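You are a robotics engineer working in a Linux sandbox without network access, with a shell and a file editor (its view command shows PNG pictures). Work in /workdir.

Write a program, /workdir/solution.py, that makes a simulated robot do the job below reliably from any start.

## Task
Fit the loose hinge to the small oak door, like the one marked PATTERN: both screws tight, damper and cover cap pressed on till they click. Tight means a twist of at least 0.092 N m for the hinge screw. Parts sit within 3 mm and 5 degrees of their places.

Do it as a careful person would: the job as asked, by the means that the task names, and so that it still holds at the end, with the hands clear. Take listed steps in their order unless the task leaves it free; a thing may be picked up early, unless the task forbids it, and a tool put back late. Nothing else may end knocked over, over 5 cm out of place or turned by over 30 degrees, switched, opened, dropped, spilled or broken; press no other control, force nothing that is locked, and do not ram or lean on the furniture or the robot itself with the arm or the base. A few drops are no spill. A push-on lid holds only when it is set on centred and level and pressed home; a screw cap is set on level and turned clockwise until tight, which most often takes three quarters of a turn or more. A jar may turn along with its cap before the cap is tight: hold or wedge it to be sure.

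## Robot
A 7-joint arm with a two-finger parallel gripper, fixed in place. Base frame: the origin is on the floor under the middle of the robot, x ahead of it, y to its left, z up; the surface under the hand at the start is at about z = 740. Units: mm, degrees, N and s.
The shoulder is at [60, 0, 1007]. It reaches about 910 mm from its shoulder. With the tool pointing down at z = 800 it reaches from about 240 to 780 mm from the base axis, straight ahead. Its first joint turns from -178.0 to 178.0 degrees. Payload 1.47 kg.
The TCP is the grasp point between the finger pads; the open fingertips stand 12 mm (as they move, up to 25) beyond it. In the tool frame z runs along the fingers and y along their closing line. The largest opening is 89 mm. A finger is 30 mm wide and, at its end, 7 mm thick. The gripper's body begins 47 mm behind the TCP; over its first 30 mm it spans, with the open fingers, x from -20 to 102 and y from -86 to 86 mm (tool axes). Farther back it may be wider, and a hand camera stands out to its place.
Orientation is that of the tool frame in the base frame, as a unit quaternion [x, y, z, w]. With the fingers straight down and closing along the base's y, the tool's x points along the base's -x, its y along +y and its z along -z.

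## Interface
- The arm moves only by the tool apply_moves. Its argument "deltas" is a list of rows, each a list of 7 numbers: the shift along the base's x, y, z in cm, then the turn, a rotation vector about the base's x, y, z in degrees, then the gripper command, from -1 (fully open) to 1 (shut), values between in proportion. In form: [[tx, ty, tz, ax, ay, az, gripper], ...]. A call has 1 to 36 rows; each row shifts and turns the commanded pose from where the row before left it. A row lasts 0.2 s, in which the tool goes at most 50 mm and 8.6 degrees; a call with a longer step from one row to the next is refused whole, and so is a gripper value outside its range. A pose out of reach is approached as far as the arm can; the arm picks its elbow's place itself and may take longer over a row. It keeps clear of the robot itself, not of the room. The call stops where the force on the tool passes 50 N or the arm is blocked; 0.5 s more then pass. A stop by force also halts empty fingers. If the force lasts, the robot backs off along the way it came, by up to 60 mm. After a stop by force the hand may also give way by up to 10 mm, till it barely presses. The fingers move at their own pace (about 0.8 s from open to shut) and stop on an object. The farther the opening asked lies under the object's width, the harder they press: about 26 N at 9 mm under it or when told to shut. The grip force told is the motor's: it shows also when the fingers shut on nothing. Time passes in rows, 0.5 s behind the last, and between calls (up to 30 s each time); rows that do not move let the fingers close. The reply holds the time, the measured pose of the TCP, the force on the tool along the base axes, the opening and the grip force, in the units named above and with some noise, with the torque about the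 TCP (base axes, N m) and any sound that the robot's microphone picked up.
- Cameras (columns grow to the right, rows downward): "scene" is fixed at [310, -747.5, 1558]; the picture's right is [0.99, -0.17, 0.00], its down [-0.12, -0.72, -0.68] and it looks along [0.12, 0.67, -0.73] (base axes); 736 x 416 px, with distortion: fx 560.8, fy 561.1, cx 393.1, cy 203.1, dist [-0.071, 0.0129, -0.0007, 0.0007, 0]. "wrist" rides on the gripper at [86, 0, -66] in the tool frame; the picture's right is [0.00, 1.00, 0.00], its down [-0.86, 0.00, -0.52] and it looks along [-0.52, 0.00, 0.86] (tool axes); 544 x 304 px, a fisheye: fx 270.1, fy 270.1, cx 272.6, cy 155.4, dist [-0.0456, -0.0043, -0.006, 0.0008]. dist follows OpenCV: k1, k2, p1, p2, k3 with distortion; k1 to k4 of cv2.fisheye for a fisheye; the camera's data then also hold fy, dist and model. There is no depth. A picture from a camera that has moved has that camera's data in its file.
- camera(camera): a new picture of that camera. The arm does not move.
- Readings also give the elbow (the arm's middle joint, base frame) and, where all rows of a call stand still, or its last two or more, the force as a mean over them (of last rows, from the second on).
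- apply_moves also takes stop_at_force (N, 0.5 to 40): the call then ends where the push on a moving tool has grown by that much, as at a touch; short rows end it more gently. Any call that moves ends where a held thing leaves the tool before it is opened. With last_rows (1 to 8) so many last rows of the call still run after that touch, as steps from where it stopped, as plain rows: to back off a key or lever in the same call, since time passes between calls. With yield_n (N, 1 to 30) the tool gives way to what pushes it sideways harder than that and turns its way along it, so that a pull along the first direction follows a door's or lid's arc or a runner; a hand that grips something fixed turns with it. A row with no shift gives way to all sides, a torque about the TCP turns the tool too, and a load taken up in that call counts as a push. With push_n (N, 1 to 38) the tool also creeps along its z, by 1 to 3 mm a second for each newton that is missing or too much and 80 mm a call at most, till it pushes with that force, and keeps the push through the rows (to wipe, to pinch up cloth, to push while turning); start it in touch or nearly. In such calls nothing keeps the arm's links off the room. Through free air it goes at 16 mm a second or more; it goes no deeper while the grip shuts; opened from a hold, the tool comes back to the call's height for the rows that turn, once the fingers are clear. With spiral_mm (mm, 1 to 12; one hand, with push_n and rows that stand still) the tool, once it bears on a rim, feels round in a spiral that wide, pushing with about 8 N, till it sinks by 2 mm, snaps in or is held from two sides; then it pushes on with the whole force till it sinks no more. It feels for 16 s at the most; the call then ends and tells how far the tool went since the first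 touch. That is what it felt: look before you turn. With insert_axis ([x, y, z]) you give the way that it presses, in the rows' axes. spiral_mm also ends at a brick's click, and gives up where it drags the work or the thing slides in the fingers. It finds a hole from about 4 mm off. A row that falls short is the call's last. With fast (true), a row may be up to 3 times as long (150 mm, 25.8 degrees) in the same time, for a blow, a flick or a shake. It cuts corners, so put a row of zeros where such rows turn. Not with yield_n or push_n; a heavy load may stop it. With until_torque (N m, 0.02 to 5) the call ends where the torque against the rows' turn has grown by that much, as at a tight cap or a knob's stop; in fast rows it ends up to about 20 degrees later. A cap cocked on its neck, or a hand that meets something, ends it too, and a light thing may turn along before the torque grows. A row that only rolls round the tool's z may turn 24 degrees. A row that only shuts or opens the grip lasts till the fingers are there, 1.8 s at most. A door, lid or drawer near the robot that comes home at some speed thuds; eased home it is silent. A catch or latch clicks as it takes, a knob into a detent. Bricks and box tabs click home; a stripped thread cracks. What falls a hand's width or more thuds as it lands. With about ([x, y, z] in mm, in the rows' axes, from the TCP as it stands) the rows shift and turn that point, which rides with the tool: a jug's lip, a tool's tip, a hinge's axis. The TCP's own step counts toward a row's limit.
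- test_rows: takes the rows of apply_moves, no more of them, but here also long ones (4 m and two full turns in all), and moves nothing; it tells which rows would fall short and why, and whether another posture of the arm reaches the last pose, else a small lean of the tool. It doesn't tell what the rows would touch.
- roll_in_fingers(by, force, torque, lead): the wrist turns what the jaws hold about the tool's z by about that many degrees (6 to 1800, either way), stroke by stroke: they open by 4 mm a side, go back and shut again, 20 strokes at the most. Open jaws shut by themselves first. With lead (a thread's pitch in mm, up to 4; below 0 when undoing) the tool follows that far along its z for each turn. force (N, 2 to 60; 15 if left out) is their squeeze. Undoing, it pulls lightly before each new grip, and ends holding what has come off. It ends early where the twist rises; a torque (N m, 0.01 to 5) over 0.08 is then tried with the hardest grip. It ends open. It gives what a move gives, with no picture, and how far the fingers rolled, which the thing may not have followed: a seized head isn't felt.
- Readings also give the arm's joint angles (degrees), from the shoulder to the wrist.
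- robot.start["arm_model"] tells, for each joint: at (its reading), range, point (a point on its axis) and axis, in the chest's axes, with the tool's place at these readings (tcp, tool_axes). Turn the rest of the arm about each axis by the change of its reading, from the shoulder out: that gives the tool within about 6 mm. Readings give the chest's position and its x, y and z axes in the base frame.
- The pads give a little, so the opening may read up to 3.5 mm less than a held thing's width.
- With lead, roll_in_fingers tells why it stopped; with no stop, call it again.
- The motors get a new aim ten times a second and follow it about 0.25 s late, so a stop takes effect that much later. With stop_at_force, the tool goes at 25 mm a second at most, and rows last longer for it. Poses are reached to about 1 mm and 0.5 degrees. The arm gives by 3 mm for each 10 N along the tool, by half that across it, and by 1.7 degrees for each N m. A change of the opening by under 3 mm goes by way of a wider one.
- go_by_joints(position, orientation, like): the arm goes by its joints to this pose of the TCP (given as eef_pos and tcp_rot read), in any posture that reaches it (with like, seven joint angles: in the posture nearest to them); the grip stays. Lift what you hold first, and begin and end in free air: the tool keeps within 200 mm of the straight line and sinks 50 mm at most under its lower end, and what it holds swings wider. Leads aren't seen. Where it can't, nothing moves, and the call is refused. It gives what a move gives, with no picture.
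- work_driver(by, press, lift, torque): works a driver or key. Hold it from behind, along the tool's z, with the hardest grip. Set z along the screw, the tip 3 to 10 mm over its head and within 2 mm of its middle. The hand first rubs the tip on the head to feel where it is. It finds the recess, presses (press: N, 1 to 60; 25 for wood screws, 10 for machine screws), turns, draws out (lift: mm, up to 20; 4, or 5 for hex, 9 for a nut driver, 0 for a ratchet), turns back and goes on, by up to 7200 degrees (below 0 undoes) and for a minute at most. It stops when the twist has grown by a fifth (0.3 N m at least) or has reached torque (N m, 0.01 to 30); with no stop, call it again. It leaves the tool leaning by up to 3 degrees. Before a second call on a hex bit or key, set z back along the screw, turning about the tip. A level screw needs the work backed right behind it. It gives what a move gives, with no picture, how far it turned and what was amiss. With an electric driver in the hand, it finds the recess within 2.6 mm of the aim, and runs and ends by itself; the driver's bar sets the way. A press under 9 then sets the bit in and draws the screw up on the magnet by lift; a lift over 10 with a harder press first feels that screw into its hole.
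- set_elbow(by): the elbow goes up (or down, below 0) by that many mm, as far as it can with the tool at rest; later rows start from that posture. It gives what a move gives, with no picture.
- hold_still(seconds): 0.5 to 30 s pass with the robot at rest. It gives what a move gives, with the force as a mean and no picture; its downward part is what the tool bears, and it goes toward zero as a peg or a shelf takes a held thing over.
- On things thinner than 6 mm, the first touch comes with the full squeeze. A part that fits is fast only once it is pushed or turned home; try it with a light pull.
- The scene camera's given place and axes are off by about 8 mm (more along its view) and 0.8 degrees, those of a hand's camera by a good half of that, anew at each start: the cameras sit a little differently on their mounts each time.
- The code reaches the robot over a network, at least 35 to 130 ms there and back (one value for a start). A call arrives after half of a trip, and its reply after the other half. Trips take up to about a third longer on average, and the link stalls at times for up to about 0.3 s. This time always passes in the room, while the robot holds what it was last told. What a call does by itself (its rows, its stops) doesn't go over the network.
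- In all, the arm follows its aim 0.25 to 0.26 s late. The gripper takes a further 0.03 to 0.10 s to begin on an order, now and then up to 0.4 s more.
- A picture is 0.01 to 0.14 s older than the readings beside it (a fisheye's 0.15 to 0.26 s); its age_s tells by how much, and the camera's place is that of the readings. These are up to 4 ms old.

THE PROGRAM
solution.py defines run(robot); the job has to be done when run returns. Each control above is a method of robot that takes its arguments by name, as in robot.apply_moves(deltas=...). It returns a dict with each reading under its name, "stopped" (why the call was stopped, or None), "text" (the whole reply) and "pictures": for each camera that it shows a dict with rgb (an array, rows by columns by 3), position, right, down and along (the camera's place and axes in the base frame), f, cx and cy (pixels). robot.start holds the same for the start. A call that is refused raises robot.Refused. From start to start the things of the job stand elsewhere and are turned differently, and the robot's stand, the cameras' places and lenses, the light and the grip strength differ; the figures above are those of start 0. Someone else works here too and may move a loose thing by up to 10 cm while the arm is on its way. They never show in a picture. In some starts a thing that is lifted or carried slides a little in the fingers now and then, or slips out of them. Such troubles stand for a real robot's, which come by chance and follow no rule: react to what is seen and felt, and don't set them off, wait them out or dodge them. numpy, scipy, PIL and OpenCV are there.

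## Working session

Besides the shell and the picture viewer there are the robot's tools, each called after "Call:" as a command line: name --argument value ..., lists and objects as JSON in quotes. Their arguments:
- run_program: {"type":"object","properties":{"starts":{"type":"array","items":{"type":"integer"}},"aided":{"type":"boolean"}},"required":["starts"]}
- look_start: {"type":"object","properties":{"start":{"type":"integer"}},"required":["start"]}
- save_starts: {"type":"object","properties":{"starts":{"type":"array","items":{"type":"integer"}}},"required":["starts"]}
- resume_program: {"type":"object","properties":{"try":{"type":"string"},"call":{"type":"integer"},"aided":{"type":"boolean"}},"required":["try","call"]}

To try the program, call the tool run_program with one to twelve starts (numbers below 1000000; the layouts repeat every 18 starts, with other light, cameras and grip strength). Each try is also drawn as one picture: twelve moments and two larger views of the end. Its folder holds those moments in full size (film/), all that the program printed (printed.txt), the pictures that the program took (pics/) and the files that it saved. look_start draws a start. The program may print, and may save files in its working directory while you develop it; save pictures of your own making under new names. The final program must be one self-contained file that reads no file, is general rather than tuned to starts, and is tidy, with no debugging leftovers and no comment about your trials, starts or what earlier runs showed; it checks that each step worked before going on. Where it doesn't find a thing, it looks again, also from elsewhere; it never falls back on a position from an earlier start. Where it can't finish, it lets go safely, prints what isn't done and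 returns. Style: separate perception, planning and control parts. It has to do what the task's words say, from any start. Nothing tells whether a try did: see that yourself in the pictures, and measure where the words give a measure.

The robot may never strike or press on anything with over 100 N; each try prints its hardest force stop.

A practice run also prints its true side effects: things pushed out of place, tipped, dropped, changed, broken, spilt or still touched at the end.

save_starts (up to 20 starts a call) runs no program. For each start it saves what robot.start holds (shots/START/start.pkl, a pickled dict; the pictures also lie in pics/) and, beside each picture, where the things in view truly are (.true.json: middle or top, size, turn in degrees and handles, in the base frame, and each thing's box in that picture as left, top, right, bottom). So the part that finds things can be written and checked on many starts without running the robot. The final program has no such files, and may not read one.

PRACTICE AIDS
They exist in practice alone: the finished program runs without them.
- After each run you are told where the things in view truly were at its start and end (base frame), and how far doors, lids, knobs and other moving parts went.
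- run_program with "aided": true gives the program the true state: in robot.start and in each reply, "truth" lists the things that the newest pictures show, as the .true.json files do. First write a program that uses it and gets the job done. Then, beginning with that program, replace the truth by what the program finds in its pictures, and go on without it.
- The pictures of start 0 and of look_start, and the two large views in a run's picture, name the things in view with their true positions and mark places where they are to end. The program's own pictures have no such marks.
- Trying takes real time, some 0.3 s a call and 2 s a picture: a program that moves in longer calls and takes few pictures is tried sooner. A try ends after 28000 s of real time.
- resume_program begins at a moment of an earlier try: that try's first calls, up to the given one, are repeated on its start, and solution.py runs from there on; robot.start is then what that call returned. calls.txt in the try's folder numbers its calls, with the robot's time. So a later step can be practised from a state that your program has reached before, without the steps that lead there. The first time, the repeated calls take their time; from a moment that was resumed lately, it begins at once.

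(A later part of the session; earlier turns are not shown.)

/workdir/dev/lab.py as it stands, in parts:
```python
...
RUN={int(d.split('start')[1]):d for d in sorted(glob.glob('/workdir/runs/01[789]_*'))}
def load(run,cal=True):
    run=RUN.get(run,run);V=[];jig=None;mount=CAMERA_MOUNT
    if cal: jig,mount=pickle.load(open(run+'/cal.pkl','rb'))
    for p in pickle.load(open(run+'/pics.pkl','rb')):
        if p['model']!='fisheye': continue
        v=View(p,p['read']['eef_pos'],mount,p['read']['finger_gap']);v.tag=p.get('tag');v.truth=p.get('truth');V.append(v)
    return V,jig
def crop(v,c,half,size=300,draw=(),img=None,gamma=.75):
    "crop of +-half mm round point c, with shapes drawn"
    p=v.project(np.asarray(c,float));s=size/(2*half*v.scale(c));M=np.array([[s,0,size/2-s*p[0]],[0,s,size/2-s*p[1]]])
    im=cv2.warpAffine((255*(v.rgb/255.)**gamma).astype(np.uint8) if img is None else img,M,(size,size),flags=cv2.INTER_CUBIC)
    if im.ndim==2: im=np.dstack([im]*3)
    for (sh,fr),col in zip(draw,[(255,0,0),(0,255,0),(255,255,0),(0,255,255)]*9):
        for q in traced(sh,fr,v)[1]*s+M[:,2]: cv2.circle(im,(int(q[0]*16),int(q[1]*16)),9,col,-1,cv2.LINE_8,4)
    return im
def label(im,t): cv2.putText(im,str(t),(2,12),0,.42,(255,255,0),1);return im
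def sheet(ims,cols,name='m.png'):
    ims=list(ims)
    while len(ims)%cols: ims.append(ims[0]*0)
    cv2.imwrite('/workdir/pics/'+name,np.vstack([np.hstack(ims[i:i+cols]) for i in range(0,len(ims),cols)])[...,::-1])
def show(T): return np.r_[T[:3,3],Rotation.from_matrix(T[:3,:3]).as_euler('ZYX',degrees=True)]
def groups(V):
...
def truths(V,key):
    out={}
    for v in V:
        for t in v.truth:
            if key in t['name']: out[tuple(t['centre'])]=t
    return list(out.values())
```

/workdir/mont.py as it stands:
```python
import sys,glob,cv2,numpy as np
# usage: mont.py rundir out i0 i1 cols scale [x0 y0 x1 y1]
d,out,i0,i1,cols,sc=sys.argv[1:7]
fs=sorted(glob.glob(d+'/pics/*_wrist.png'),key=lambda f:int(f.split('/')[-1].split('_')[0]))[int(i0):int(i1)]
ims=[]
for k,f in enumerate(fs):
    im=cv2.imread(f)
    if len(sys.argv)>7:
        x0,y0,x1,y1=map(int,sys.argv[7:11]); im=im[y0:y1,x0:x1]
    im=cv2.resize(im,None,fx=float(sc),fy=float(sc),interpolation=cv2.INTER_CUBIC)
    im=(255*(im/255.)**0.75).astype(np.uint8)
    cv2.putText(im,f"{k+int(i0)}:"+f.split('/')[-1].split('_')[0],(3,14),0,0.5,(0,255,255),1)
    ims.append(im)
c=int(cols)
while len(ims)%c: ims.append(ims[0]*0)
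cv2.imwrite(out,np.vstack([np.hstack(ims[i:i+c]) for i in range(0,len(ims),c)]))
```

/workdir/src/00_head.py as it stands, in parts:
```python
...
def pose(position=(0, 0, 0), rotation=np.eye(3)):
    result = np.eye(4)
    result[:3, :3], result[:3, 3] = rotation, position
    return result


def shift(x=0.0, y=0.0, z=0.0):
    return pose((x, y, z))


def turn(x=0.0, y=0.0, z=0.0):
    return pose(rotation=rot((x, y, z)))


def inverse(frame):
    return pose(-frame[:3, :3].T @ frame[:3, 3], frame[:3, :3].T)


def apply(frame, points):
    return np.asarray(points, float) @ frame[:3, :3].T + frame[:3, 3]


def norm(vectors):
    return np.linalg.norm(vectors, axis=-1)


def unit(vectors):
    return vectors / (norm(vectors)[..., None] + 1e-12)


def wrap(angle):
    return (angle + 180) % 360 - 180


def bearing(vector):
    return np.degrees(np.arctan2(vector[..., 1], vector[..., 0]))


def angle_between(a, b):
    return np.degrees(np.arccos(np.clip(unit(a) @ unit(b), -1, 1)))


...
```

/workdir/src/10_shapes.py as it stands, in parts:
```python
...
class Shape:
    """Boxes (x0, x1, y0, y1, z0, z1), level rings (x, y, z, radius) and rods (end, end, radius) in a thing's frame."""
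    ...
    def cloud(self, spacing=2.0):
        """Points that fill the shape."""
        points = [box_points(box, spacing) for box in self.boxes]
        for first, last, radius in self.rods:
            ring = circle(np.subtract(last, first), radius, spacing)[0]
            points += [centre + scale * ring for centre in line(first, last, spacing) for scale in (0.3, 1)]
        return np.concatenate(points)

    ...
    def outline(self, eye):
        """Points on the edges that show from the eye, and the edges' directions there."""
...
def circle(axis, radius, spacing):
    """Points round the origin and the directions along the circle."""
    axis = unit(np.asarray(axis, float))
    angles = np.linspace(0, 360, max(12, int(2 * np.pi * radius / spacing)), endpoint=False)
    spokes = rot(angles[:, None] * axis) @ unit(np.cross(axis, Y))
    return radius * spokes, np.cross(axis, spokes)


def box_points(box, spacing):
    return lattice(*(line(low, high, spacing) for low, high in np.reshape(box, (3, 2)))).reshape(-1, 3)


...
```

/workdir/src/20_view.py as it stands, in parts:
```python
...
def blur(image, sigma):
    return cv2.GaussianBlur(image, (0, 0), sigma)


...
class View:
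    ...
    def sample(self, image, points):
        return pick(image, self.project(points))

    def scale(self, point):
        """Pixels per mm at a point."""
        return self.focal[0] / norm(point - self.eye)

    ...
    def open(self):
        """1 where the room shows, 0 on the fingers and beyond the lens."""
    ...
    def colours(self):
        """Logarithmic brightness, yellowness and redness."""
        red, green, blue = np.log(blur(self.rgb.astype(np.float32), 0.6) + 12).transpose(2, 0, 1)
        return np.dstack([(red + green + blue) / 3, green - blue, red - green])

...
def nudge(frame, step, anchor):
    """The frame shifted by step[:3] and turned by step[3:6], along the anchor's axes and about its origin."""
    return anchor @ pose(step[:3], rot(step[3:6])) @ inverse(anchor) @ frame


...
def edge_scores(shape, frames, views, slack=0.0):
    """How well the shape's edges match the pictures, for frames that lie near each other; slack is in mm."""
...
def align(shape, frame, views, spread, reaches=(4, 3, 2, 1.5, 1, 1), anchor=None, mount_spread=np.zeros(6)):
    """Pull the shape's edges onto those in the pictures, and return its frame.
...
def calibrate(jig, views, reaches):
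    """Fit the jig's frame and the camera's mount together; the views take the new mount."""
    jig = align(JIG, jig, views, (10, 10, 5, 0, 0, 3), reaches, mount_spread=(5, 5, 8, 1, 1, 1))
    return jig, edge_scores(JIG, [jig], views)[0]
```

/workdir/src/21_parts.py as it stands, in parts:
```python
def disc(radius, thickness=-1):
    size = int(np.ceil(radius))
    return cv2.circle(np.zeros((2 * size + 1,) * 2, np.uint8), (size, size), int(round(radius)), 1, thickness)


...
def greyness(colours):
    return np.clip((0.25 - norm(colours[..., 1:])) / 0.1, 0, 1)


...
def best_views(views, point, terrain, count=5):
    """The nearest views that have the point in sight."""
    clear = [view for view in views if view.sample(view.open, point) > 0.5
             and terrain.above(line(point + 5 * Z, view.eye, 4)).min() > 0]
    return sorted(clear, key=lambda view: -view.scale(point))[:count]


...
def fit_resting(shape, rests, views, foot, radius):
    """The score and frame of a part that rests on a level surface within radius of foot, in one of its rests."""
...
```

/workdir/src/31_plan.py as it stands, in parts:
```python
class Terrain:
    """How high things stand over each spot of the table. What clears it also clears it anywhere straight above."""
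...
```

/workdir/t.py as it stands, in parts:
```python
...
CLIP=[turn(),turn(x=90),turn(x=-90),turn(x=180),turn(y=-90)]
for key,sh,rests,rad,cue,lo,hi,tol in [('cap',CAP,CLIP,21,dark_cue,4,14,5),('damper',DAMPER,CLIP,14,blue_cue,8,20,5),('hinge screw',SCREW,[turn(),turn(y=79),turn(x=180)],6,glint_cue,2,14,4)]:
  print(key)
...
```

```bash
cd /workdir && cat > t2.py <<'E'
import sys;sys.path.insert(0,'dev')
from lab import *
A={0:[],36:[]};E={0:[],36:[]};cases=[]
g=np.arange(-14,14,.1);U,Vv=np.meshgrid(g,-g)
for i in sorted(RUN):
    V,jig=load(i)
    for t,W in groups(V):
        if 'screw' in t['name'] and t['tilt']==0:
            c=np.r_[t['centre'][:2],748.5]
            for v in W:
                d=unit(v.eye-c);a=angle_between(d,Z);k=0 if a<4 else 36 if a>32 else None
                if k is None or norm(v.eye-c)>180: continue
                r=unit(np.cross(Z,d));u=np.cross(d,r);im=v.sample(v.colours[...,0].copy(),c+U[...,None]*r+Vv[...,None]*u)
                A[k].append(im-np.median(im));E[k].append(norm(v.sample(v.edges,c+U[...,None]*r+Vv[...,None]*u)))
ims=[]
for k in A:
    a=np.array(A[k]);print(k,len(a))
    for im in (128+a.mean(0)*250,a.std(0)*700,np.clip(a/.2,0,1).mean(0)*255,np.mean(E[k],0)*200):
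        im=np.dstack([cv2.resize(np.clip(im,0,255).astype(np.uint8),None,fx=1.5,fy=1.5)]*3)
        d=rot(k*Y)@Z;r=Y;u=np.cross(d,r)
        for p in SCREW.outline(160*d)[0]+[0,0,6.5]: cv2.circle(im,(int(210+15*p@r*160/(160-p@d)),int(210-15*p@u*160/(160-p@d))),1,(255,0,0),-1)
        ims.append(im)
sheet(ims,4)
E
python3 t2.py; python3 mont.py runs/007_start16 pics/m2.png 0 12 6 3 220 130 325 235
```

```text
0 24
36 54
```

View /workdir/pics/m.png

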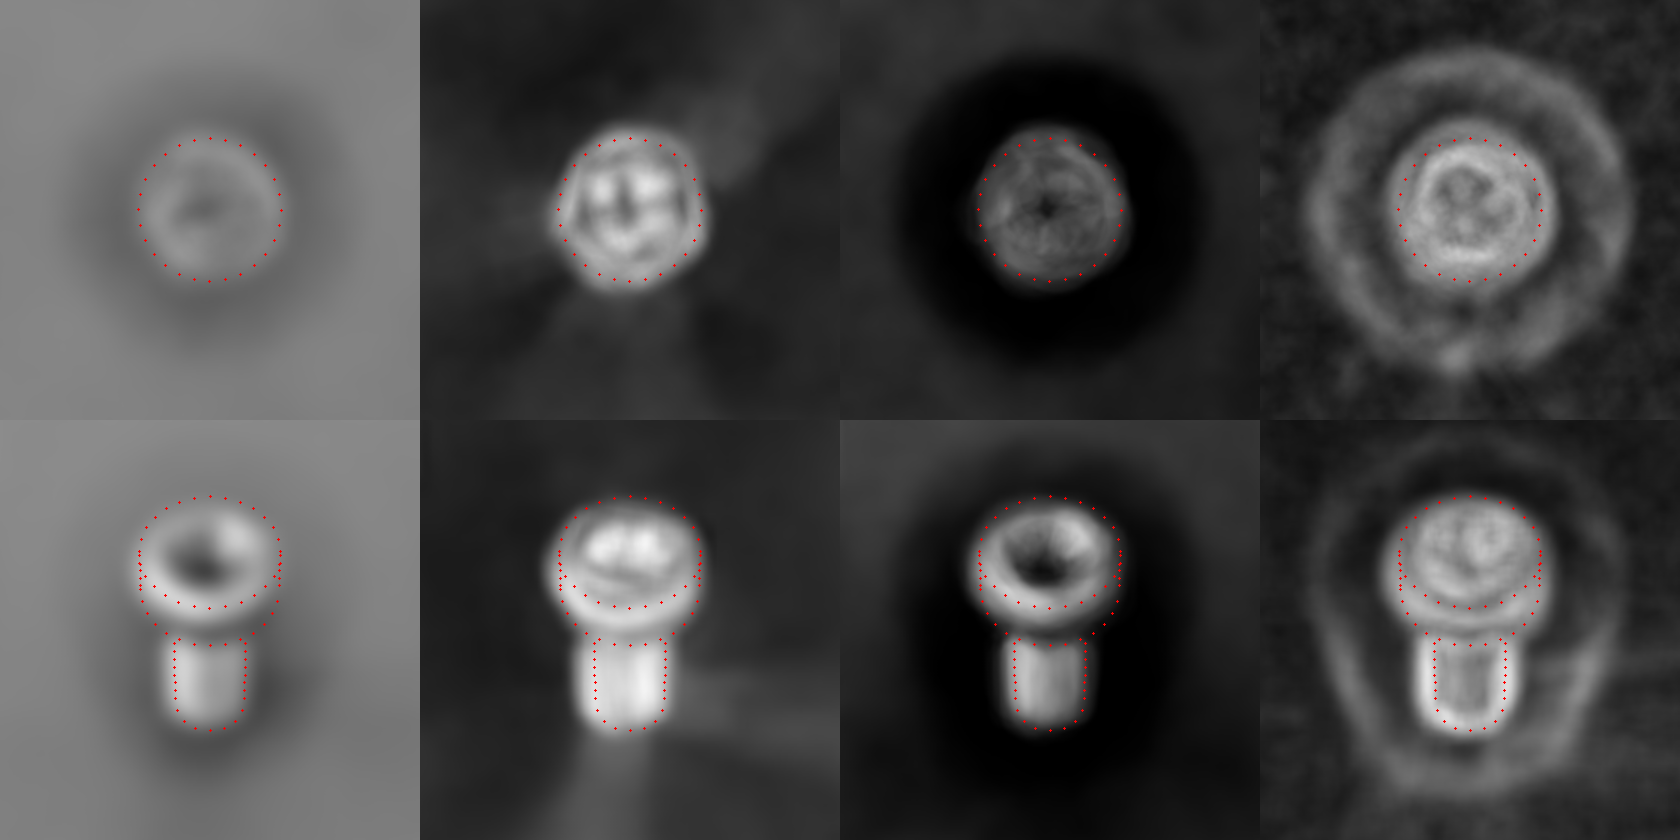

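View /workdir/pics/m2.png

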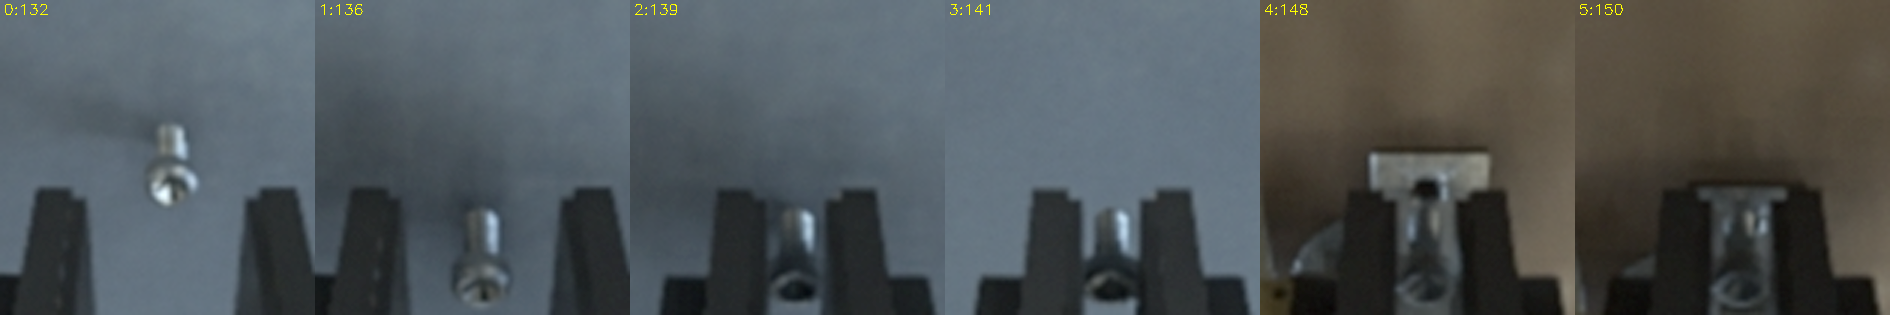

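```bash
cd /workdir && cat > t2.py <<'E'
import sys;sys.path.insert(0,'dev')
from lab import *
C=[]
for i in sorted(RUN):
    V,jig=load(i)
    for t,W in groups(V):
        if 'screw' in t['name']: C.append((i,t,W))
    if i==2:
        t=[t for t in truths(V,'hinge screw') if t['tilt']][0];C.append((i,t,best_views(V,np.array(t['centre']),Terrain(jig))))
for name,sh in [('a',Shape("screw", rods=(((0, 0, -15), (0, 0, -.8), 2.85), ((0, 0, -.8), (0, 0, .9), 4.7)), spacing=1)),
  ('b',Shape("screw", rods=(((0, 0, -14.7), (0, 0, -.8), 2.85), ((0, 0, -.8), (0, 0, 1.2), 4.7)),rings=((0,0,1.9,2.9),), spacing=1)),
  ('c',Shape("screw", rods=(((0, 0, -14.7), (0, 0, -1.5), 2.75), ((0, 0, -1.5), (0, 0, 1.5), 4.6)), spacing=1))]:
    E=[];M=[];S=[]
    for i,t,W in C:
        foot=np.r_[t['centre'][:2],740]+[1.3,-.8,0]
        r=[fit_resting(sh,[x],W,foot,6) for x in (turn(),turn(y=79),turn(x=180))]
        if t['tilt']==0: E.append(norm((r[0][1][:3,3]-t['centre'])[:2]));M.append(r[0][0]-max(r[1][0],r[2][0]));S.append(r[0][0])
        else:
            f=r[1][1];g=align(sh,nudge(f,(0,0,0,0,0,180),pose(apply(f,sh.middle))),W,(3,3,0,0,0,10),(2,1.5,1,1))
            print(name,i,t['yaw'],'yaw %.0f'%bearing(f[:3,2]),apply(f,sh.middle)-t['centre'],'%.2f %.2f %.2f flip %.2f'%(r[0][0],r[1][0],r[2][0],edge_scores(sh,[g],W)[0]))
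    print(name,'err',np.mean(E),np.max(E),'score',np.mean(S),np.min(S),'margin',np.mean(M),np.min(M))
E
python3 t2.py
```

```text
a 2 -15.0 yaw -111 [-5.16  5.03  1.31] 0.35 0.37 0.49 flip 0.37
a 2 -15.0 yaw 73 [-0.03 -1.7   1.31] 0.10 0.30 0.28 flip 0.18
a 6 -22.0 yaw -113 [-0.51 -1.52  1.31] 0.23 0.33 0.24 flip 0.15
a 11 131.0 yaw 83 [4.64 1.79 1.31] 0.18 0.23 0.16 flip 0.14
a 12 50.0 yaw 107 [3.3  2.84 1.31] 0.10 0.26 0.24 flip 0.26
a err 0.6026899542962763 1.2668069890136588 score 0.5703932341227741 0.3712315268387471 margin 0.2921159074765666 0.09391197056322848
b 2 -15.0 yaw -123 [-4.09  5.02  1.31] 0.34 0.42 0.48 flip 0.11
b 2 -15.0 yaw 79 [ 0.93 -0.6   1.31] 0.12 0.29 0.28 flip 0.21
b 6 -22.0 yaw -113 [-0.41 -1.34  1.31] 0.22 0.32 0.24 flip 0.13
b 11 131.0 yaw 79 [ 0.35 -1.16  1.31] 0.15 0.25 0.18 flip 0.09
b 12 50.0 yaw 107 [3.26 3.05 1.31] 0.12 0.25 0.23 flip 0.25
b err 0.5888485541920614 1.1809852125607174 score 0.5442043070701675 0.3258295582220247 margin 0.27230164188336414 0.051757625016202014
c 2 -15.0 yaw 70 [ 0.3  -0.9   1.25] 0.34 0.35 0.49 flip 0.17
c 2 -15.0 yaw 77 [ 0.82 -0.91  1.25] 0.11 0.33 0.27 flip 0.20
c 6 -22.0 yaw -106 [ 0.2  -0.51  1.25] 0.22 0.42 0.23 flip 0.10
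c 11 131.0 yaw 78 [ 0.27 -0.98  1.25] 0.17 0.33 0.19 flip 0.11
c 12 50.0 yaw -70 [3.9  2.25 1.25] 0.06 0.30 0.24 flip 0.20
c err 0.6401571984504031 1.3889448456978821 score 0.565682065231663 0.3797568058613191 margin 0.308301897902821 0.12053293932298798
```

```bash
cd /workdir && cat > t2.py <<'E'
import sys;sys.path.insert(0,'dev')
from lab import *
V,_=load('runs/003_start16',False);jig,s=calibrate(shift(554.4,-25.3,740),V[:16],(8,6,4,3,2,1.5,1,1));print(show(jig),s,show(inverse(CAMERA_MOUNT)@V[0].mount))
for r in glob.glob('runs/0*_start16'): pickle.dump((jig,V[0].mount),open(r+'/cal.pkl','wb'))
sh=Shape("screw", rods=(((0, 0, -14.7), (0, 0, -1.5), 2.75), ((0, 0, -1.5), (0, 0, 1.5), 4.6)), spacing=1)
C=[]
for i in (6,11,12):
    V,jig=load(i)
    C+=[(t,W) for t,W in groups(V) if 'screw' in t['name'] and t['tilt']]
for r in ('005','006'):
    V,_=load(f'runs/{r}_start16')
    for t in truths(V,'hinge screw'):
        W=[v for v in V if t in v.truth and norm(v.eye-t['centre'])<200 and v.sample(v.open,np.array(t['centre']))>.5]
        print(r,t,len(W))
        if t['tilt'] and W: C.append((t,W))
ims=[]
for t,W in C:
    s,f=fit_resting(sh,[turn(y=79)],W,np.r_[t['centre'][:2],740],6);print(s,t['yaw'],bearing(f[:3,2]),apply(f,sh.middle)-t['centre'])
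    for v in W[:6]:
        ims+=[crop(v,t['centre'],15,240,[(sh,f)],gamma=.9)]
sheet(ims,6)
E
python3 t2.py
```

```text
[554.47 -25.54 740.12  -0.     0.     0.  ] 1.0786202825326343 [-1.41 -1.11  1.67 -0.08  0.31 -0.1 ]
005 {'name': 'hinge screw', 'centre': [416.0, -209.0, 748.0], 'size': [9.0, 9.0, 17.0], 'yaw': 72.0, 'tilt': 0, 'foot_top_z': [740.0, 757.0]} 0
005 {'name': 'hinge screw', 'centre': [746.0, -62.0, 748.0], 'size': [9.0, 9.0, 17.0], 'yaw': -86.0, 'tilt': 0, 'foot_top_z': [740.0, 757.0]} 0
005 {'name': 'hinge screw', 'centre': [352.0, -168.0, 743.0], 'size': [9.0, 9.0, 17.0], 'yaw': 60.0, 'tilt': 79, 'foot_top_z': [736.0, 751.0]} 1
006 {'name': 'hinge screw', 'centre': [416.0, -209.0, 748.0], 'size': [9.0, 9.0, 17.0], 'yaw': 72.0, 'tilt': 0, 'foot_top_z': [740.0, 757.0]} 0
006 {'name': 'hinge screw', 'centre': [704.0, -130.0, 743.0], 'size': [9.0, 9.0, 17.0], 'yaw': -73.0, 'tilt': 79, 'foot_top_z': [736.0, 751.0]} 3
0.41666441835882717 -22.0 -106.51026707883632 [ 0.21 -0.51  1.25]
0.3262245614659394 131.0 78.84644177959633 [ 0.23 -0.98  1.25]
0.2903917138802945 50.0 -70.95792822377514 [3.84 2.19 1.25]
0.5383987377260904 60.0 -111.71275007190415 [5.39 3.37 1.25]
0.4778445756702518 -73.0 52.19953720629046 [1.08 0.96 1.25]
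```

View /workdir/pics/m.png

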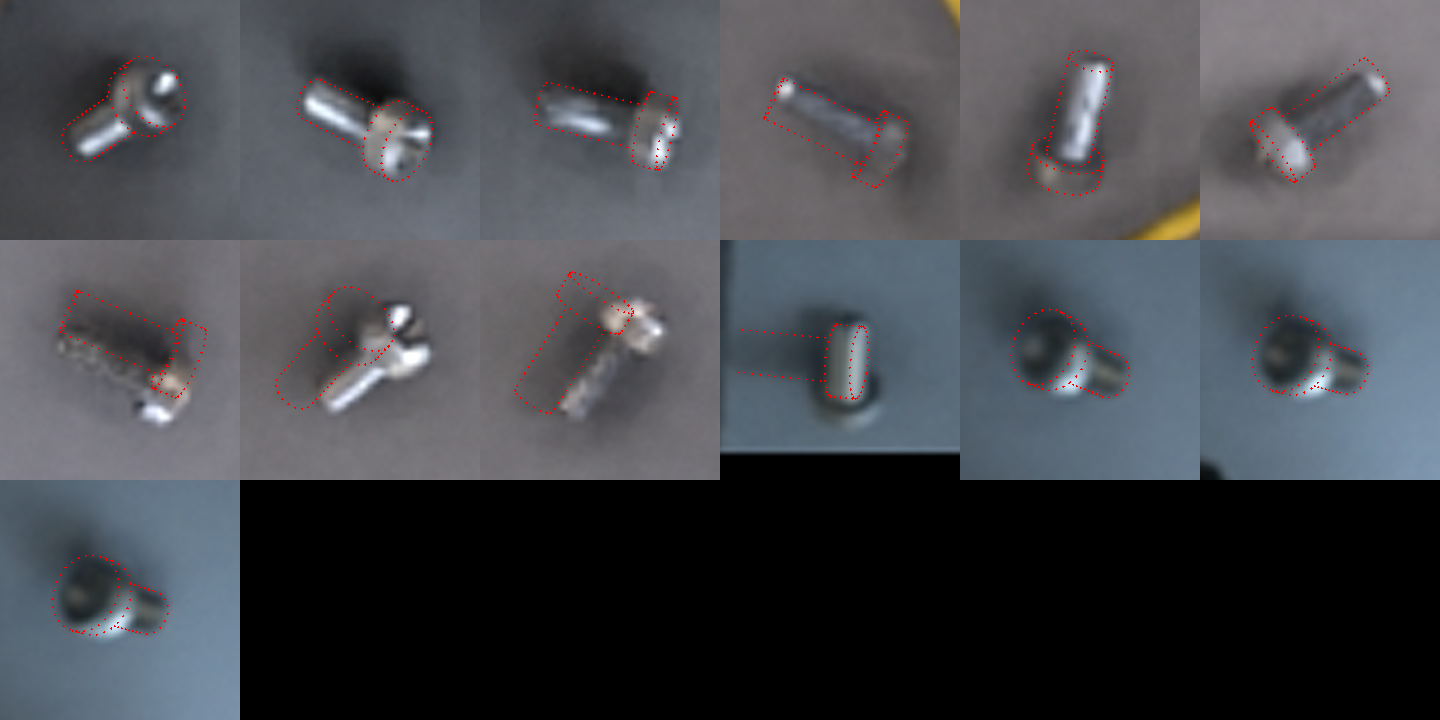

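```bash
cd /workdir && cat > t2.py <<'E'
import sys;sys.path.insert(0,'dev')
from lab import *
C=[]
for i in sorted(RUN):
    V,jig=load(i)
    for t,W in groups(V):
        if 'screw' in t['name']: C.append((i,t,W))
    if i==2:
        t=[t for t in truths(V,'hinge screw') if t['tilt']][0];C.append((i,t,best_views(V,np.array(t['centre']),Terrain(jig))))
for r in ('005','006'):
    V,_=load(f'runs/{r}_start16')
    for t in truths(V,'hinge screw'):
        W=[v for v in V if t in v.truth and norm(v.eye-t['centre'])<200 and v.sample(v.open,np.array(t['centre']))>.5]
        if t['tilt'] and W: C.append((16,t,W))
sh=Shape("screw", rods=(((0, 0, -14.7), (0, 0, -1.5), 2.65), ((0, 0, -1.5), (0, 0, 1.5), 4.6)), spacing=1)
core=np.concatenate([circle(Z,r,2)[0]+[0,0,z] for z,r in [(-13.5,1.8),(-11,1.8),(-8.5,1.8),(-6,1.8),(-3.5,1.8),(-1,3.9),(0,3.9),(1,3.7),(1.5,2)]])
def feat(v,kind,s):
    c=v.colours;L=c[...,0];gr=greyness(c-np.median(c,(0,1))*[0,1,1])
    hf=blur(norm(c-blur(c,1.0)),0.8)
    th=L-cv2.morphologyEx(L,cv2.MORPH_OPEN,disc(5*s))
    md=L-cv2.medianBlur(np.clip((L-2.5)*75,0,255).astype(np.uint8),2*int(7*s)+1)/75-2.5
    hf=np.clip((hf-.008)/.03,0,1);th=np.clip((th-.03)/.2,0,1);md=np.clip((md-.0)/.15,0,1)
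    return (dict(hf=hf,th=th,md=md,both=(hf+th)/2)[kind]*gr).astype(np.float32)
def region(Fs,W,M): 
    P=core@Fs[:,:3,:3].transpose(0,2,1)+Fs[:,None,:3,3]
    return np.mean([v.sample(m,P).mean(1) for v,m in zip(W,M)],0)
def fit(W,M,rest,foot,we):
    rs=shift(*-apply(rest, sh.middle)[:2], -apply(rest, sh.cloud())[:, 2].min()) @ rest;R=[]
    off=np.array([pose(o) for o in box_points((-6,6,-6,6,0,0),1.01)[::2]])
    sc=lambda Fs,sl:region(Fs,W,M)+we*edge_scores(sh,Fs,W,sl)
    for h in range(0,360 if abs(rest[2,2])<.9 else 1,8):
        Fs=off@pose(foot)@turn(z=h)@rs;s=sc(Fs,.3);R.append((s.max(),h,Fs[s.argmax()]))
    R.sort(key=lambda r:-r[0]);return R
ims=[]
for kind,we in [('hf',0),('th',0),('both',0),('hf',1),('th',1),('md',1),('both',1)]:
    E=[];Mg=[];S=[];o=[]
    for i,t,W in C:
        foot=np.r_[t['centre'][:2],740]+[1.3,-.8,0];M=[feat(v,kind,v.scale(foot)) for v in W]
        r=[fit(W,M,x,foot,we) for x in (turn(),turn(y=79),turn(x=180))]
        if t['tilt']==0: E.append(norm((r[0][0][2][:3,3]-t['centre'])[:2]));Mg.append(r[0][0][0]-max(r[1][0][0],r[2][0][0]));S.append(r[0][0][0])
        else:
            s,h,f=r[1][0];s2=[x[0] for x in r[1] if abs(wrap(x[1]-h))>50][0]
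            o.append('%d: h%d e%.1f %.2f/%.2f/%.2f'%(i,h,norm((apply(f,sh.middle)-t['centre'])[:2]),s,s2,max(r[0][0][0],r[2][0][0])))
    print(kind,we,'err %.2f %.2f score %.2f %.2f margin %.2f %.2f'%(np.mean(E),np.max(E),np.mean(S),np.min(S),np.mean(Mg),np.min(Mg)),'\n   ',' | '.join(o))
E
time python3 t2.py
```

```text
hf 0 err 1.11 2.48 score 0.90 0.78 margin 0.04 -0.01 
    2: h64 e2.6 0.95/0.94/0.98 | 2: h88 e1.9 0.75/0.69/0.68 | 6: h256 e0.9 0.91/0.86/0.83 | 11: h72 e3.3 0.70/0.68/0.60 | 12: h280 e1.1 0.85/0.73/0.83 | 16: h344 e4.7 0.93/0.91/0.84 | 16: h48 e0.7 0.96/0.82/0.72
th 0 err 1.02 2.82 score 0.65 0.45 margin 0.09 0.02 
    2: h64 e0.9 0.58/0.54/0.78 | 2: h64 e0.4 0.37/0.32/0.43 | 6: h256 e0.4 0.75/0.62/0.62 | 11: h72 e1.1 0.58/0.49/0.58 | 12: h288 e1.1 0.67/0.50/0.60 | 16: h328 e1.7 0.79/0.70/0.58 | 16: h40 e0.7 0.57/0.42/0.36
both 0 err 1.04 1.93 score 0.77 0.64 margin 0.07 0.03 
    2: h72 e0.4 0.75/0.69/0.88 | 2: h72 e0.4 0.54/0.49/0.54 | 6: h256 e1.1 0.83/0.73/0.72 | 11: h72 e1.1 0.62/0.58/0.57 | 12: h280 e1.1 0.76/0.61/0.71 | 16: h336 e2.7 0.83/0.78/0.69 | 16: h40 e0.7 0.76/0.58/0.52
hf 1 err 0.88 1.53 score 1.44 1.21 margin 0.32 0.15 
    2: h72 e1.5 1.28/1.07/1.50 | 2: h72 e0.9 1.05/0.83/0.90 | 6: h256 e0.9 1.32/0.89/0.90 | 11: h80 e1.1 0.98/0.82/0.72 | 12: h288 e0.7 1.11/0.81/0.94 | 16: h152 e2.2 1.38/1.22/1.06 | 16: h40 e1.4 1.41/1.12/0.82
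th 1 err 0.83 1.88 score 1.18 0.84 margin 0.36 0.15 
    2: h64 e0.9 0.92/0.70/1.29 | 2: h72 e0.9 0.72/0.50/0.70 | 6: h256 e0.9 1.15/0.66/0.76 | 11: h80 e0.9 0.90/0.62/0.68 | 12: h288 e0.7 0.96/0.61/0.70 | 16: h152 e0.9 1.12/1.11/0.80 | 16: h40 e1.4 0.98/0.65/0.48
md 1 err 0.85 1.88 score 1.08 0.68 margin 0.36 0.18 
    2: h64 e0.9 0.90/0.66/1.26 | 2: h72 e0.9 0.72/0.47/0.70 | 6: h256 e0.9 1.11/0.64/0.73 | 11: h80 e1.1 0.80/0.57/0.57 | 12: h288 e0.7 0.87/0.54/0.64 | 16: h144 e1.1 0.94/0.88/0.65 | 16: h40 e1.4 0.87/0.56/0.42
both 1 err 0.86 1.88 score 1.31 1.01 margin 0.34 0.17 
    2: h72 e1.5 1.09/0.87/1.39 | 2: h72 e0.9 0.89/0.65/0.80 | 6: h256 e0.9 1.24/0.78/0.83 | 11: h80 e1.1 0.94/0.72/0.68 | 12: h288 e0.7 1.03/0.69/0.82 | 16: h152 e2.2 1.25/1.16/0.92 | 16: h40 e1.4 1.20/0.88/0.64
real	2m12.260s
user	2m10.614s
sys	0m1.008s
```

```bash
cd /workdir && cat src/20_view.py | sed -n 1,140p && cat src/21_parts.py && sed -n '/^# The jig/,$p' src/10_shapes.py
```

```text
# ======================================================================================================================
# Perception
# ======================================================================================================================

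def blur(image, sigma):
    return cv2.GaussianBlur(image, (0, 0), sigma)


def pick(image, pixels):
    """The image's values at pixel positions; zero outside of it."""
    flat = pixels.reshape(-1, 2).astype(np.float32)
    rows = np.pad(flat, ((0, 1024 - len(flat) % 1024), (0, 0))).reshape(-1, 1024, 2)
    values = cv2.remap(image, rows, None, cv2.INTER_LINEAR).reshape(-1, *image.shape[2:])
    return values[:len(flat)].reshape(pixels.shape[:-1] + image.shape[2:])


def doubled(directions):
    """Unit directions in a picture with their angle doubled, which makes opposite ones alike."""
    return np.stack([directions[..., 0] ** 2 - directions[..., 1] ** 2, 2 * directions.prod(-1)], -1)


class View:
    """A picture with its camera; for the hand's camera also the tool's pose, the mount and the finger gap."""

    def __init__(self, picture, tcp=None, mount=CAMERA_MOUNT, gap=None):
        self.rgb, self.mount, self.gap, self.softened = picture["rgb"], mount, gap, {}
        self.focal, self.centre = np.array([picture["f"], picture["fy"]]), np.array([picture["cx"], picture["cy"]])
        self.distortion, self.fisheye = np.array(picture["dist"]), picture["model"] == "fisheye"
        axes = rot(rotvec(np.array([picture["right"], picture["down"], picture["along"]]).T))
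        self.tool = pose(picture["position"], axes) @ inverse(CAMERA_MOUNT)
        if tcp is not None:
            self.tool[:3, 3] = tcp

    @property
    def frame(self):
        return self.tool @ self.mount

    @property
    def eye(self):
        return self.frame[:3, 3]

    def pixels(self, points):
        """Where points given in the camera's own frame show."""
        k, sideways = self.distortion, points[..., :2]
        radius = np.hypot(points[..., :1], points[..., 1:2]) + 1e-9
        angle = np.minimum(np.arctan2(radius, points[..., 2:]), 1.3)
        if self.fisheye:
            ideal = sideways * (angle / radius * np.polyval([*k[::-1], 1], angle ** 2))
        else:
            flat, square = sideways * np.tan(angle) / radius, np.tan(angle) ** 2
            ideal = flat * (np.polyval([k[4], k[1], k[0], 1], square) + 2 * flat @ k[[3, 2], None]) + square * k[[3, 2]]
        return ideal * self.focal + self.centre

    def project(self, points):
        return self.pixels(apply(inverse(self.frame), points))

    def rays(self, pixels):
        """The directions in which the hand's camera sees these pixels."""
        flat = cv2.fisheye.undistortPoints(((pixels - self.centre) / self.focal)[None], np.eye(3), self.distortion)[0]
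        return np.c_[flat, np.ones(len(flat))] @ self.frame[:3, :3].T

    def sample(self, image, points):
        return pick(image, self.project(points))

    def scale(self, point):
        """Pixels per mm at a point."""
        return self.focal[0] / norm(point - self.eye)

    @cached_property
    def open(self):
        """1 where the room shows, 0 on the fingers and beyond the lens."""
        mask = np.full(self.rgb.shape[:2], not self.fisheye, np.uint8)
        if self.fisheye:
            cv2.circle(mask, np.rint(self.centre).astype(int), int(0.99 * self.focal[0]), 1, -1)
            for box in finger_boxes(self.gap):
                corners = self.pixels(apply(inverse(self.mount), box_points(box, 15)))
                cv2.fillConvexPoly(mask, cv2.convexHull(np.rint(corners).astype(np.int32)), 0)
        return cv2.erode(mask, np.ones((3, 3)), borderValue=0).astype(np.float32)

    @cached_property
    def colours(self):
        """Logarithmic brightness, yellowness and redness."""
        red, green, blue = np.log(blur(self.rgb.astype(np.float32), 0.6) + 12).transpose(2, 0, 1)
        return np.dstack([(red + green + blue) / 3, green - blue, red - green])

    @cached_property
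    def edges(self):
        """The doubled direction across the edge at each pixel, scaled by how much it stands out from its neighbours."""
        along_x, along_y = (cv2.Scharr(self.colours, -1, *order, scale=1 / 32) for order in ((1, 0), (0, 1)))
        strength = (along_x ** 2 + along_y ** 2).sum(2)
        field = np.dstack([(along_x ** 2 - along_y ** 2).sum(2), 2 * (along_x * along_y).sum(2)])
        return field * (self.open / np.sqrt((strength + 2e-4) * (blur(strength, 2.5) + 4e-4)))[..., None]

    def soft_edges(self, sigma):
        sigma = round(2 * sigma) / 2
        if sigma not in self.softened:
            self.softened[sigma] = blur(self.edges, sigma) * (1 + sigma ** 2) ** 0.5 if sigma else self.edges
        return self.softened[sigma]


def nudge(frame, step, anchor):
    """The frame shifted by step[:3] and turned by step[3:6], along the anchor's axes and about its origin."""
    return anchor @ pose(step[:3], rot(step[3:6])) @ inverse(anchor) @ frame


def traced(shape, frame, view):
    """The shape's edge points in sight, their pixels and the directions across the edges in the picture."""
    points, directions = shape.outline(apply(inverse(frame), view.eye))
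    pixels = view.project(apply(frame, points))
    across = unit(view.project(apply(frame, points + 0.1 * directions)) - pixels) @ [[0, 1], [-1, 0]]
    shown = pick(view.open, pixels) > 0.5
    return points[shown], pixels[shown], across[shown]


def edge_scores(shape, frames, views, slack=0.0):
    """How well the shape's edges match the pictures, for frames that lie near each other; slack is in mm."""
    frames = np.asarray(frames)
    middle, total, count = frames[len(frames) // 2], np.zeros(len(frames)), 20
    for view in views:
        points, _, across = traced(shape, middle, view)
        field = view.soft_edges(slack * view.scale(middle[:3, 3]))
        seen = inverse(view.frame) @ frames
        pixels = view.pixels(points @ seen[:, :3, :3].transpose(0, 2, 1) + seen[:, None, :3, 3])
        total += np.einsum("fpk,pk->f", pick(field, pixels), doubled(across))
        count += len(points)
    return total / count


def match_edges(shape, frame, view, reach):
    """For each edge point, the picture's edge within about reach pixels: points, normals, line offsets and weights."""
    points, pixels, across = traced(shape, frame, view)
    steps = np.arange(-2 * reach - 1, 2 * reach + 1.1, 0.5)
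    profile = np.einsum("psk,pk->ps", pick(view.edges, pixels[:, None] + steps[:, None] * across[:, None]), doubled(across))
    before, here, after = profile[:, :-4], profile[:, 2:-2], profile[:, 4:]
    peaks = np.minimum(here, 1.2) * (here >= np.maximum(profile[:, 1:-3], profile[:, 3:-1])) * (here > 0.15)
    best = np.arange(len(points)), np.argmax(peaks * np.exp(-0.5 * (steps[2:-2] / reach) ** 2), 1)
    between = np.clip((after - before) / np.maximum(4 * here - 2 * after - 2 * before, 1e-3), -0.5, 0.5)
    return points, across, (pixels * across).sum(1) + steps[2:-2][best[1]] + between[best], peaks[best]


def disc(radius, thickness=-1):
    size = int(np.ceil(radius))
    return cv2.circle(np.zeros((2 * size + 1,) * 2, np.uint8), (size, size), int(round(radius)), 1, thickness)


def brass_cue(colours, scale):
    """A small yellow spot with grey all round it: the adjusting screw on the hinge's arm."""
    yellow = blur(colours[..., 1], 0.8 * scale)
    return (yellow - cv2.dilate(yellow, disc(6.5 * scale, 1))) / 0.12


def blue_cue(colours, scale):
    return blur(np.clip((-colours[..., 1] - colours[..., 2] - 0.2) / 0.25, 0, 1), 6 * scale)


def patches(image, length):
    """What is left of the image without all that runs on straight for the given length."""
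    size, background = int(length / 2), 0
    for angle in np.radians(np.arange(0, 180, 15)):
        end = np.rint(size * np.array([np.cos(angle), np.sin(angle)])).astype(int)
        bar = cv2.line(np.zeros((2 * size + 1,) * 2, np.uint8), size - end, size + end, 1)
        background = np.maximum(background, cv2.morphologyEx(image, cv2.MORPH_OPEN, bar))
    return np.maximum(image - background, 0)


def greyness(colours):
    return np.clip((0.25 - norm(colours[..., 1:])) / 0.1, 0, 1)


def dark_cue(colours, scale):
    """A grey patch of the cap's size that is darker than the surface round it."""
    dark = patches(6 - blur(colours[..., 0], scale), 52 * scale)
    return 1.5 * blur(np.minimum(dark / 0.3, 1) * greyness(colours), 7 * scale)


def glint_cue(colours, scale):
    """A small patch of fine grey detail."""
    detail = blur(norm(colours - blur(colours, 1.5 * scale)), 1.5 * scale)
    return blur(np.clip((patches(detail, 26 * scale) - 0.005) / 0.04, 0, 1.5) * greyness(colours), 2.5 * scale)


def spot(views, cue, grey, heights, plausible):
    """Points that stand out by the cue in several views, best first, with their votes."""
    maps, points = [], []
    for view in views:
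        scale = view.focal[0] * -view.frame[2, 2] / (view.eye[2] - heights[0] - 10)
        response = (cue(view.colours - grey, scale) * view.open).astype(np.float32)
        rows, columns = np.nonzero((response == cv2.dilate(response, np.ones((9, 9)))) & (response > 0.1))
        best = np.argsort(-response[rows, columns])[:60]
        rays = view.rays(np.vstack([np.c_[columns[best], rows[best]], view.centre]))
        points.append(view.eye + rays[:, None] * ((heights - view.eye[2]) / rays[:, 2:])[..., None])
        maps.append(np.clip(response, 0, 1))
    points = np.concatenate(points).reshape(-1, 3)
    points = points[plausible(points)]
    weights = np.array([view.sample(view.open, points) * view.scale(points) ** 2 for view in views])
    weights /= weights.max(0) + 1e-9
    values = np.sqrt([view.sample(response, points) for view, response in zip(views, maps)])
    votes = ((weights * values).sum(0) / np.maximum(weights.sum(0) + 0.2, 2)) ** 2
    found = []
    while len(found) < 8 and votes.max(initial=0) > 0.06:
        found.append((points[votes.argmax()], votes.max()))
        votes[norm((points - found[-1][0])[:, :2]) < 14] = 0
    return found


def table_grey(views, jig):
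    """The tint that the bare table has in these pictures."""
    points = apply(jig, box_points((-250, 300, -100, 400, 0, 0), 20))
    points = points[Terrain(jig).above(points, 30) > -1]
    tints = np.concatenate([view.sample(view.colours, points)[view.sample(view.open, points) == 1] for view in views])
    return np.median(tints, 0) * np.float32([0, 1, 1])


def best_views(views, point, terrain, count=5):
    """The nearest views that have the point in sight."""
    clear = [view for view in views if view.sample(view.open, point) > 0.5
             and terrain.above(line(point + 5 * Z, view.eye, 4)).min() > 0]
    return sorted(clear, key=lambda view: -view.scale(point))[:count]


def best_of(shape, groups, views, slack, spread):
    """Align the best frames out of groups of similar ones; returns the best score and its frame."""
    scores = [edge_scores(shape, frames, views, slack) for frames in groups]
    results = []
    for index in np.argsort([-score.max() for score in scores])[:4]:
        frame = align(shape, groups[index][scores[index].argmax()], views, spread, np.linspace(1 + 2 * slack, 1, 5))
        results.append((edge_scores(shape, [frame], views)[0], frame))
    return max(results, key=lambda result: result[0])


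def fit_hinge(views, brass):
    """The hinge's score and frame, given the place of its brass screw."""
    leans = [turn(z=yaw) @ turn(y=pitch) @ turn(x=roll) @ shift(50, 0, -21.4)
             for yaw in (-4, 0, 4) for pitch in (10, 0, -8, -16, -26) for roll in range(-36, 37, 12)]
    groups = [pose(brass) @ turn(z=heading) @ np.array(leans) for heading in range(0, 360, 12)]
    return best_of(HINGE, groups, views, 1.2, (3, 3, 3, 10, 10, 5))


def fit_resting(shape, rests, views, foot, radius):
    """The score and frame of a part that rests on a level surface within radius of foot, in one of its rests."""
    step = radius / 7
    offsets = np.array([pose(offset) for offset in box_points((-radius, radius) * 2 + (0, 0), step)[::2]])
    groups = []
    for rest in rests:
        resting = shift(*-apply(rest, shape.middle)[:2], -apply(rest, shape.cloud())[:, 2].min()) @ rest
        upright_rod = not shape.boxes and abs(rest[2, 2]) > 0.99
        groups += [offsets @ pose(foot) @ turn(z=heading) @ resting for heading in range(0, 1 if upright_rod else 360, 10)]
    return best_of(shape, groups, views, step / 2, (3, 3, 0, 0, 0, 10))


# The jig's frame has its origin on the table under the door's cup hole, y towards the PATTERN hinge, z up.
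TABLE_HEIGHT, DOOR = 740, 30
JIG = Shape("jig", spacing=6, rings=((0, 0, 30.5, 17.1), (6, 24, 30.5, 2.3), (6, -24, 30.5, 2.3)), boxes=(
    (-22.6, 124.8, -58.2, 238.2, 12, 30.4),   # door
    (-86, 141.3, -75.3, 255.3, 1.2, 12),      # base board
    (-85.3, -64.6, -75, 255, 12, 38.2),       # front rail
    (124.9, 140.7, -75, 255, 12, 28),         # back rail
    (10.3, 90.3, -75, -59, 12, 30.5),         # side blocks
    (10.3, 90.3, 238.8, 255, 12, 30.5),
    (38.5, 62.5, -75.3, -46, 31.5, 33.5),     # clamps
    (38.5, 62.5, 225.6, 255.3, 31.5, 33.5),
    (-84.8, 56.5, -155.3, -104.8, 1, 13.8),   # stand of the screwdriver
    (15.5, 56, -155, -105, 13.8, 60.4),
    (5, 145.8, 290, 350.6, 1.2, 6),           # rest for the hinge
    (35.2, 50.5, 290, 350.6, 6, 22.4)))
TABLE = (-362, 472, -600, 432)
KEEP_OUT = ((60, 200, -600, -195, 0, 60), (195, 415, -600, -240, 0, 330))  # the lamp board and its sign
HINGE_PLACE, PATTERN_PLACE = shift(0, 0, DOOR), shift(0, 180, DOOR)
DRIVER_PLACE = shift(35.5, -130, 6)

# The hinge's frame has its origin in the middle of the cup, level with the flange's underside; the arm points to -x.
HINGE = Shape("hinge", rods=(((0, 0, 0), (0, 0, 0.7), 18.7),),
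              boxes=((-90, -15.1, -9, 9, 8.2, 21.1), (-3.2, 16.1, -32.1, -9.2, 0.6, 1.5), (-3.2, 16.1, 9.2, 32.1, 0.6, 1.5),
                     (10.8, 16.1, -9.2, 9.2, 0.6, 1.5)),
              rings=((-31, 0, 21.1, 3.5), (-70, 0, 21.1, 3.5), (-50, 0, 21.4, 3.6), (6, 24, 1.5, 2.7), (6, -24, 1.5, 2.7)))
SCREW = Shape("screw", rods=(((0, 0, -15), (0, 0, -2), 2.4), ((0, 0, -2), (0, 0, 2), 4.5)), spacing=1)
DAMPER = Shape("damper", rods=(((14, 0, 15), (27, 0, 15), 2.8), ((27, 0, 15), (30, 0, 15), 4.3)), boxes=(
    (-13.9, 13.9, -11.9, 11.9, 9.6, 20.3), (-13.9, 13.9, -11.9, -9.6, 0, 9.6), (-13.9, 13.9, 9.6, 11.9, 0, 9.6)))
CAP = Shape("cover cap", boxes=(
    (-16.8, 16.8, -11.8, 11.8, 8.6, 12.3), (-16.8, 16.8, -11.8, -9.9, 0, 8.6), (-16.8, 16.8, 9.9, 11.8, 0, 8.6)))
DRIVER = Shape("screwdriver", rods=(((0, 0, 0), (0, 0, 80), 3), ((0, 0, 80), (0, 0, 174), 14.5)))
DAMPER_PLACE, CAP_PLACE = shift(-31, 0, 14), shift(-70, 0, 14)

CAMERA_TILT = 31.1
CAMERA_MOUNT = shift(86, 0, -66) @ turn(y=-CAMERA_TILT) @ turn(z=90)
FULL_GAP = 89


def fingertip(gap):
    """How far the fingertips stand beyond the TCP."""
    return np.interp(gap, [24, 40, 60, FULL_GAP], [25, 24, 20.7, 12])


def finger_boxes(gap):
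    tip, inner = fingertip(gap), gap / 2
    return [(-15, 15, *sorted((side * inner, side * (inner + thickness))), tip - far, tip - near)
            for side in (1, -1) for thickness, near, far in ((7, 0, 20), (15, 20, 42), (32, 42, 80))]


def hand_points(gap):
    """Points of the fingers, and of the rest of the hand and wrist with some room to spare."""
    body = ((-24, 24, -gap / 2 - 52, gap / 2 + 52, -77, -42), (-46, 46, -72, 72, -175, -70), (-68, -35, -38, 38, -130, -58),
            (40, 122, -28, 28, -150, -46), (-65, 65, -65, 65, -320, -175))
    return np.concatenate([box_points(box, 4 + (box[3] - box[2]) / 3) for box in finger_boxes(gap)]
                          + [box_points(box, 26) for box in body])
```

```bash
cd /workdir && cat > t2.py <<'E'
import sys;sys.path.insert(0,'dev')
from lab import *
# driver profile and hinge side profile by multi-view silhouettes
ims=[];A=[];K=[]
r,z=np.meshgrid(np.arange(-20,20,.2),np.arange(185,45,-.2))
for i in (2,6,10,12,7,17):
    V,jig=load(i);D=jig@DRIVER_PLACE
    for v in V:
        d=v.eye-apply(D,[0,0,110])
        if angle_between(d,Z)<45 or norm(d)>420: continue
        s=unit(np.cross(Z,d));P=D[:3,3]+r[...,None]*s+z[...,None]*Z
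        if v.sample(v.open,P).mean()>.6: ims.append((norm(d),angle_between(d,Z),v.sample(v.rgb,P)))
ims.sort(key=lambda a:-a[1]);out=[]
for d,a,im in ims[:9]:
    im=np.ascontiguousarray((255*(im/255.)**.7).astype(np.uint8))
    for h in range(50,185,10):
        cv2.putText(im,str(h),(0,int((185-h)*5)+4),0,.35,(255,255,0),1)
        for x in (-10,0,10): cv2.circle(im,(100+5*x,int((185-h)*5)),1,(0,255,0),-1)
    out.append(label(im,'     %d %d'%(d,a)))
sheet(out,9)
E
python3 t2.py; python3 mont.py runs/009_start16 pics/m2.png 0 6 3 1
```

```text
(no output)
```

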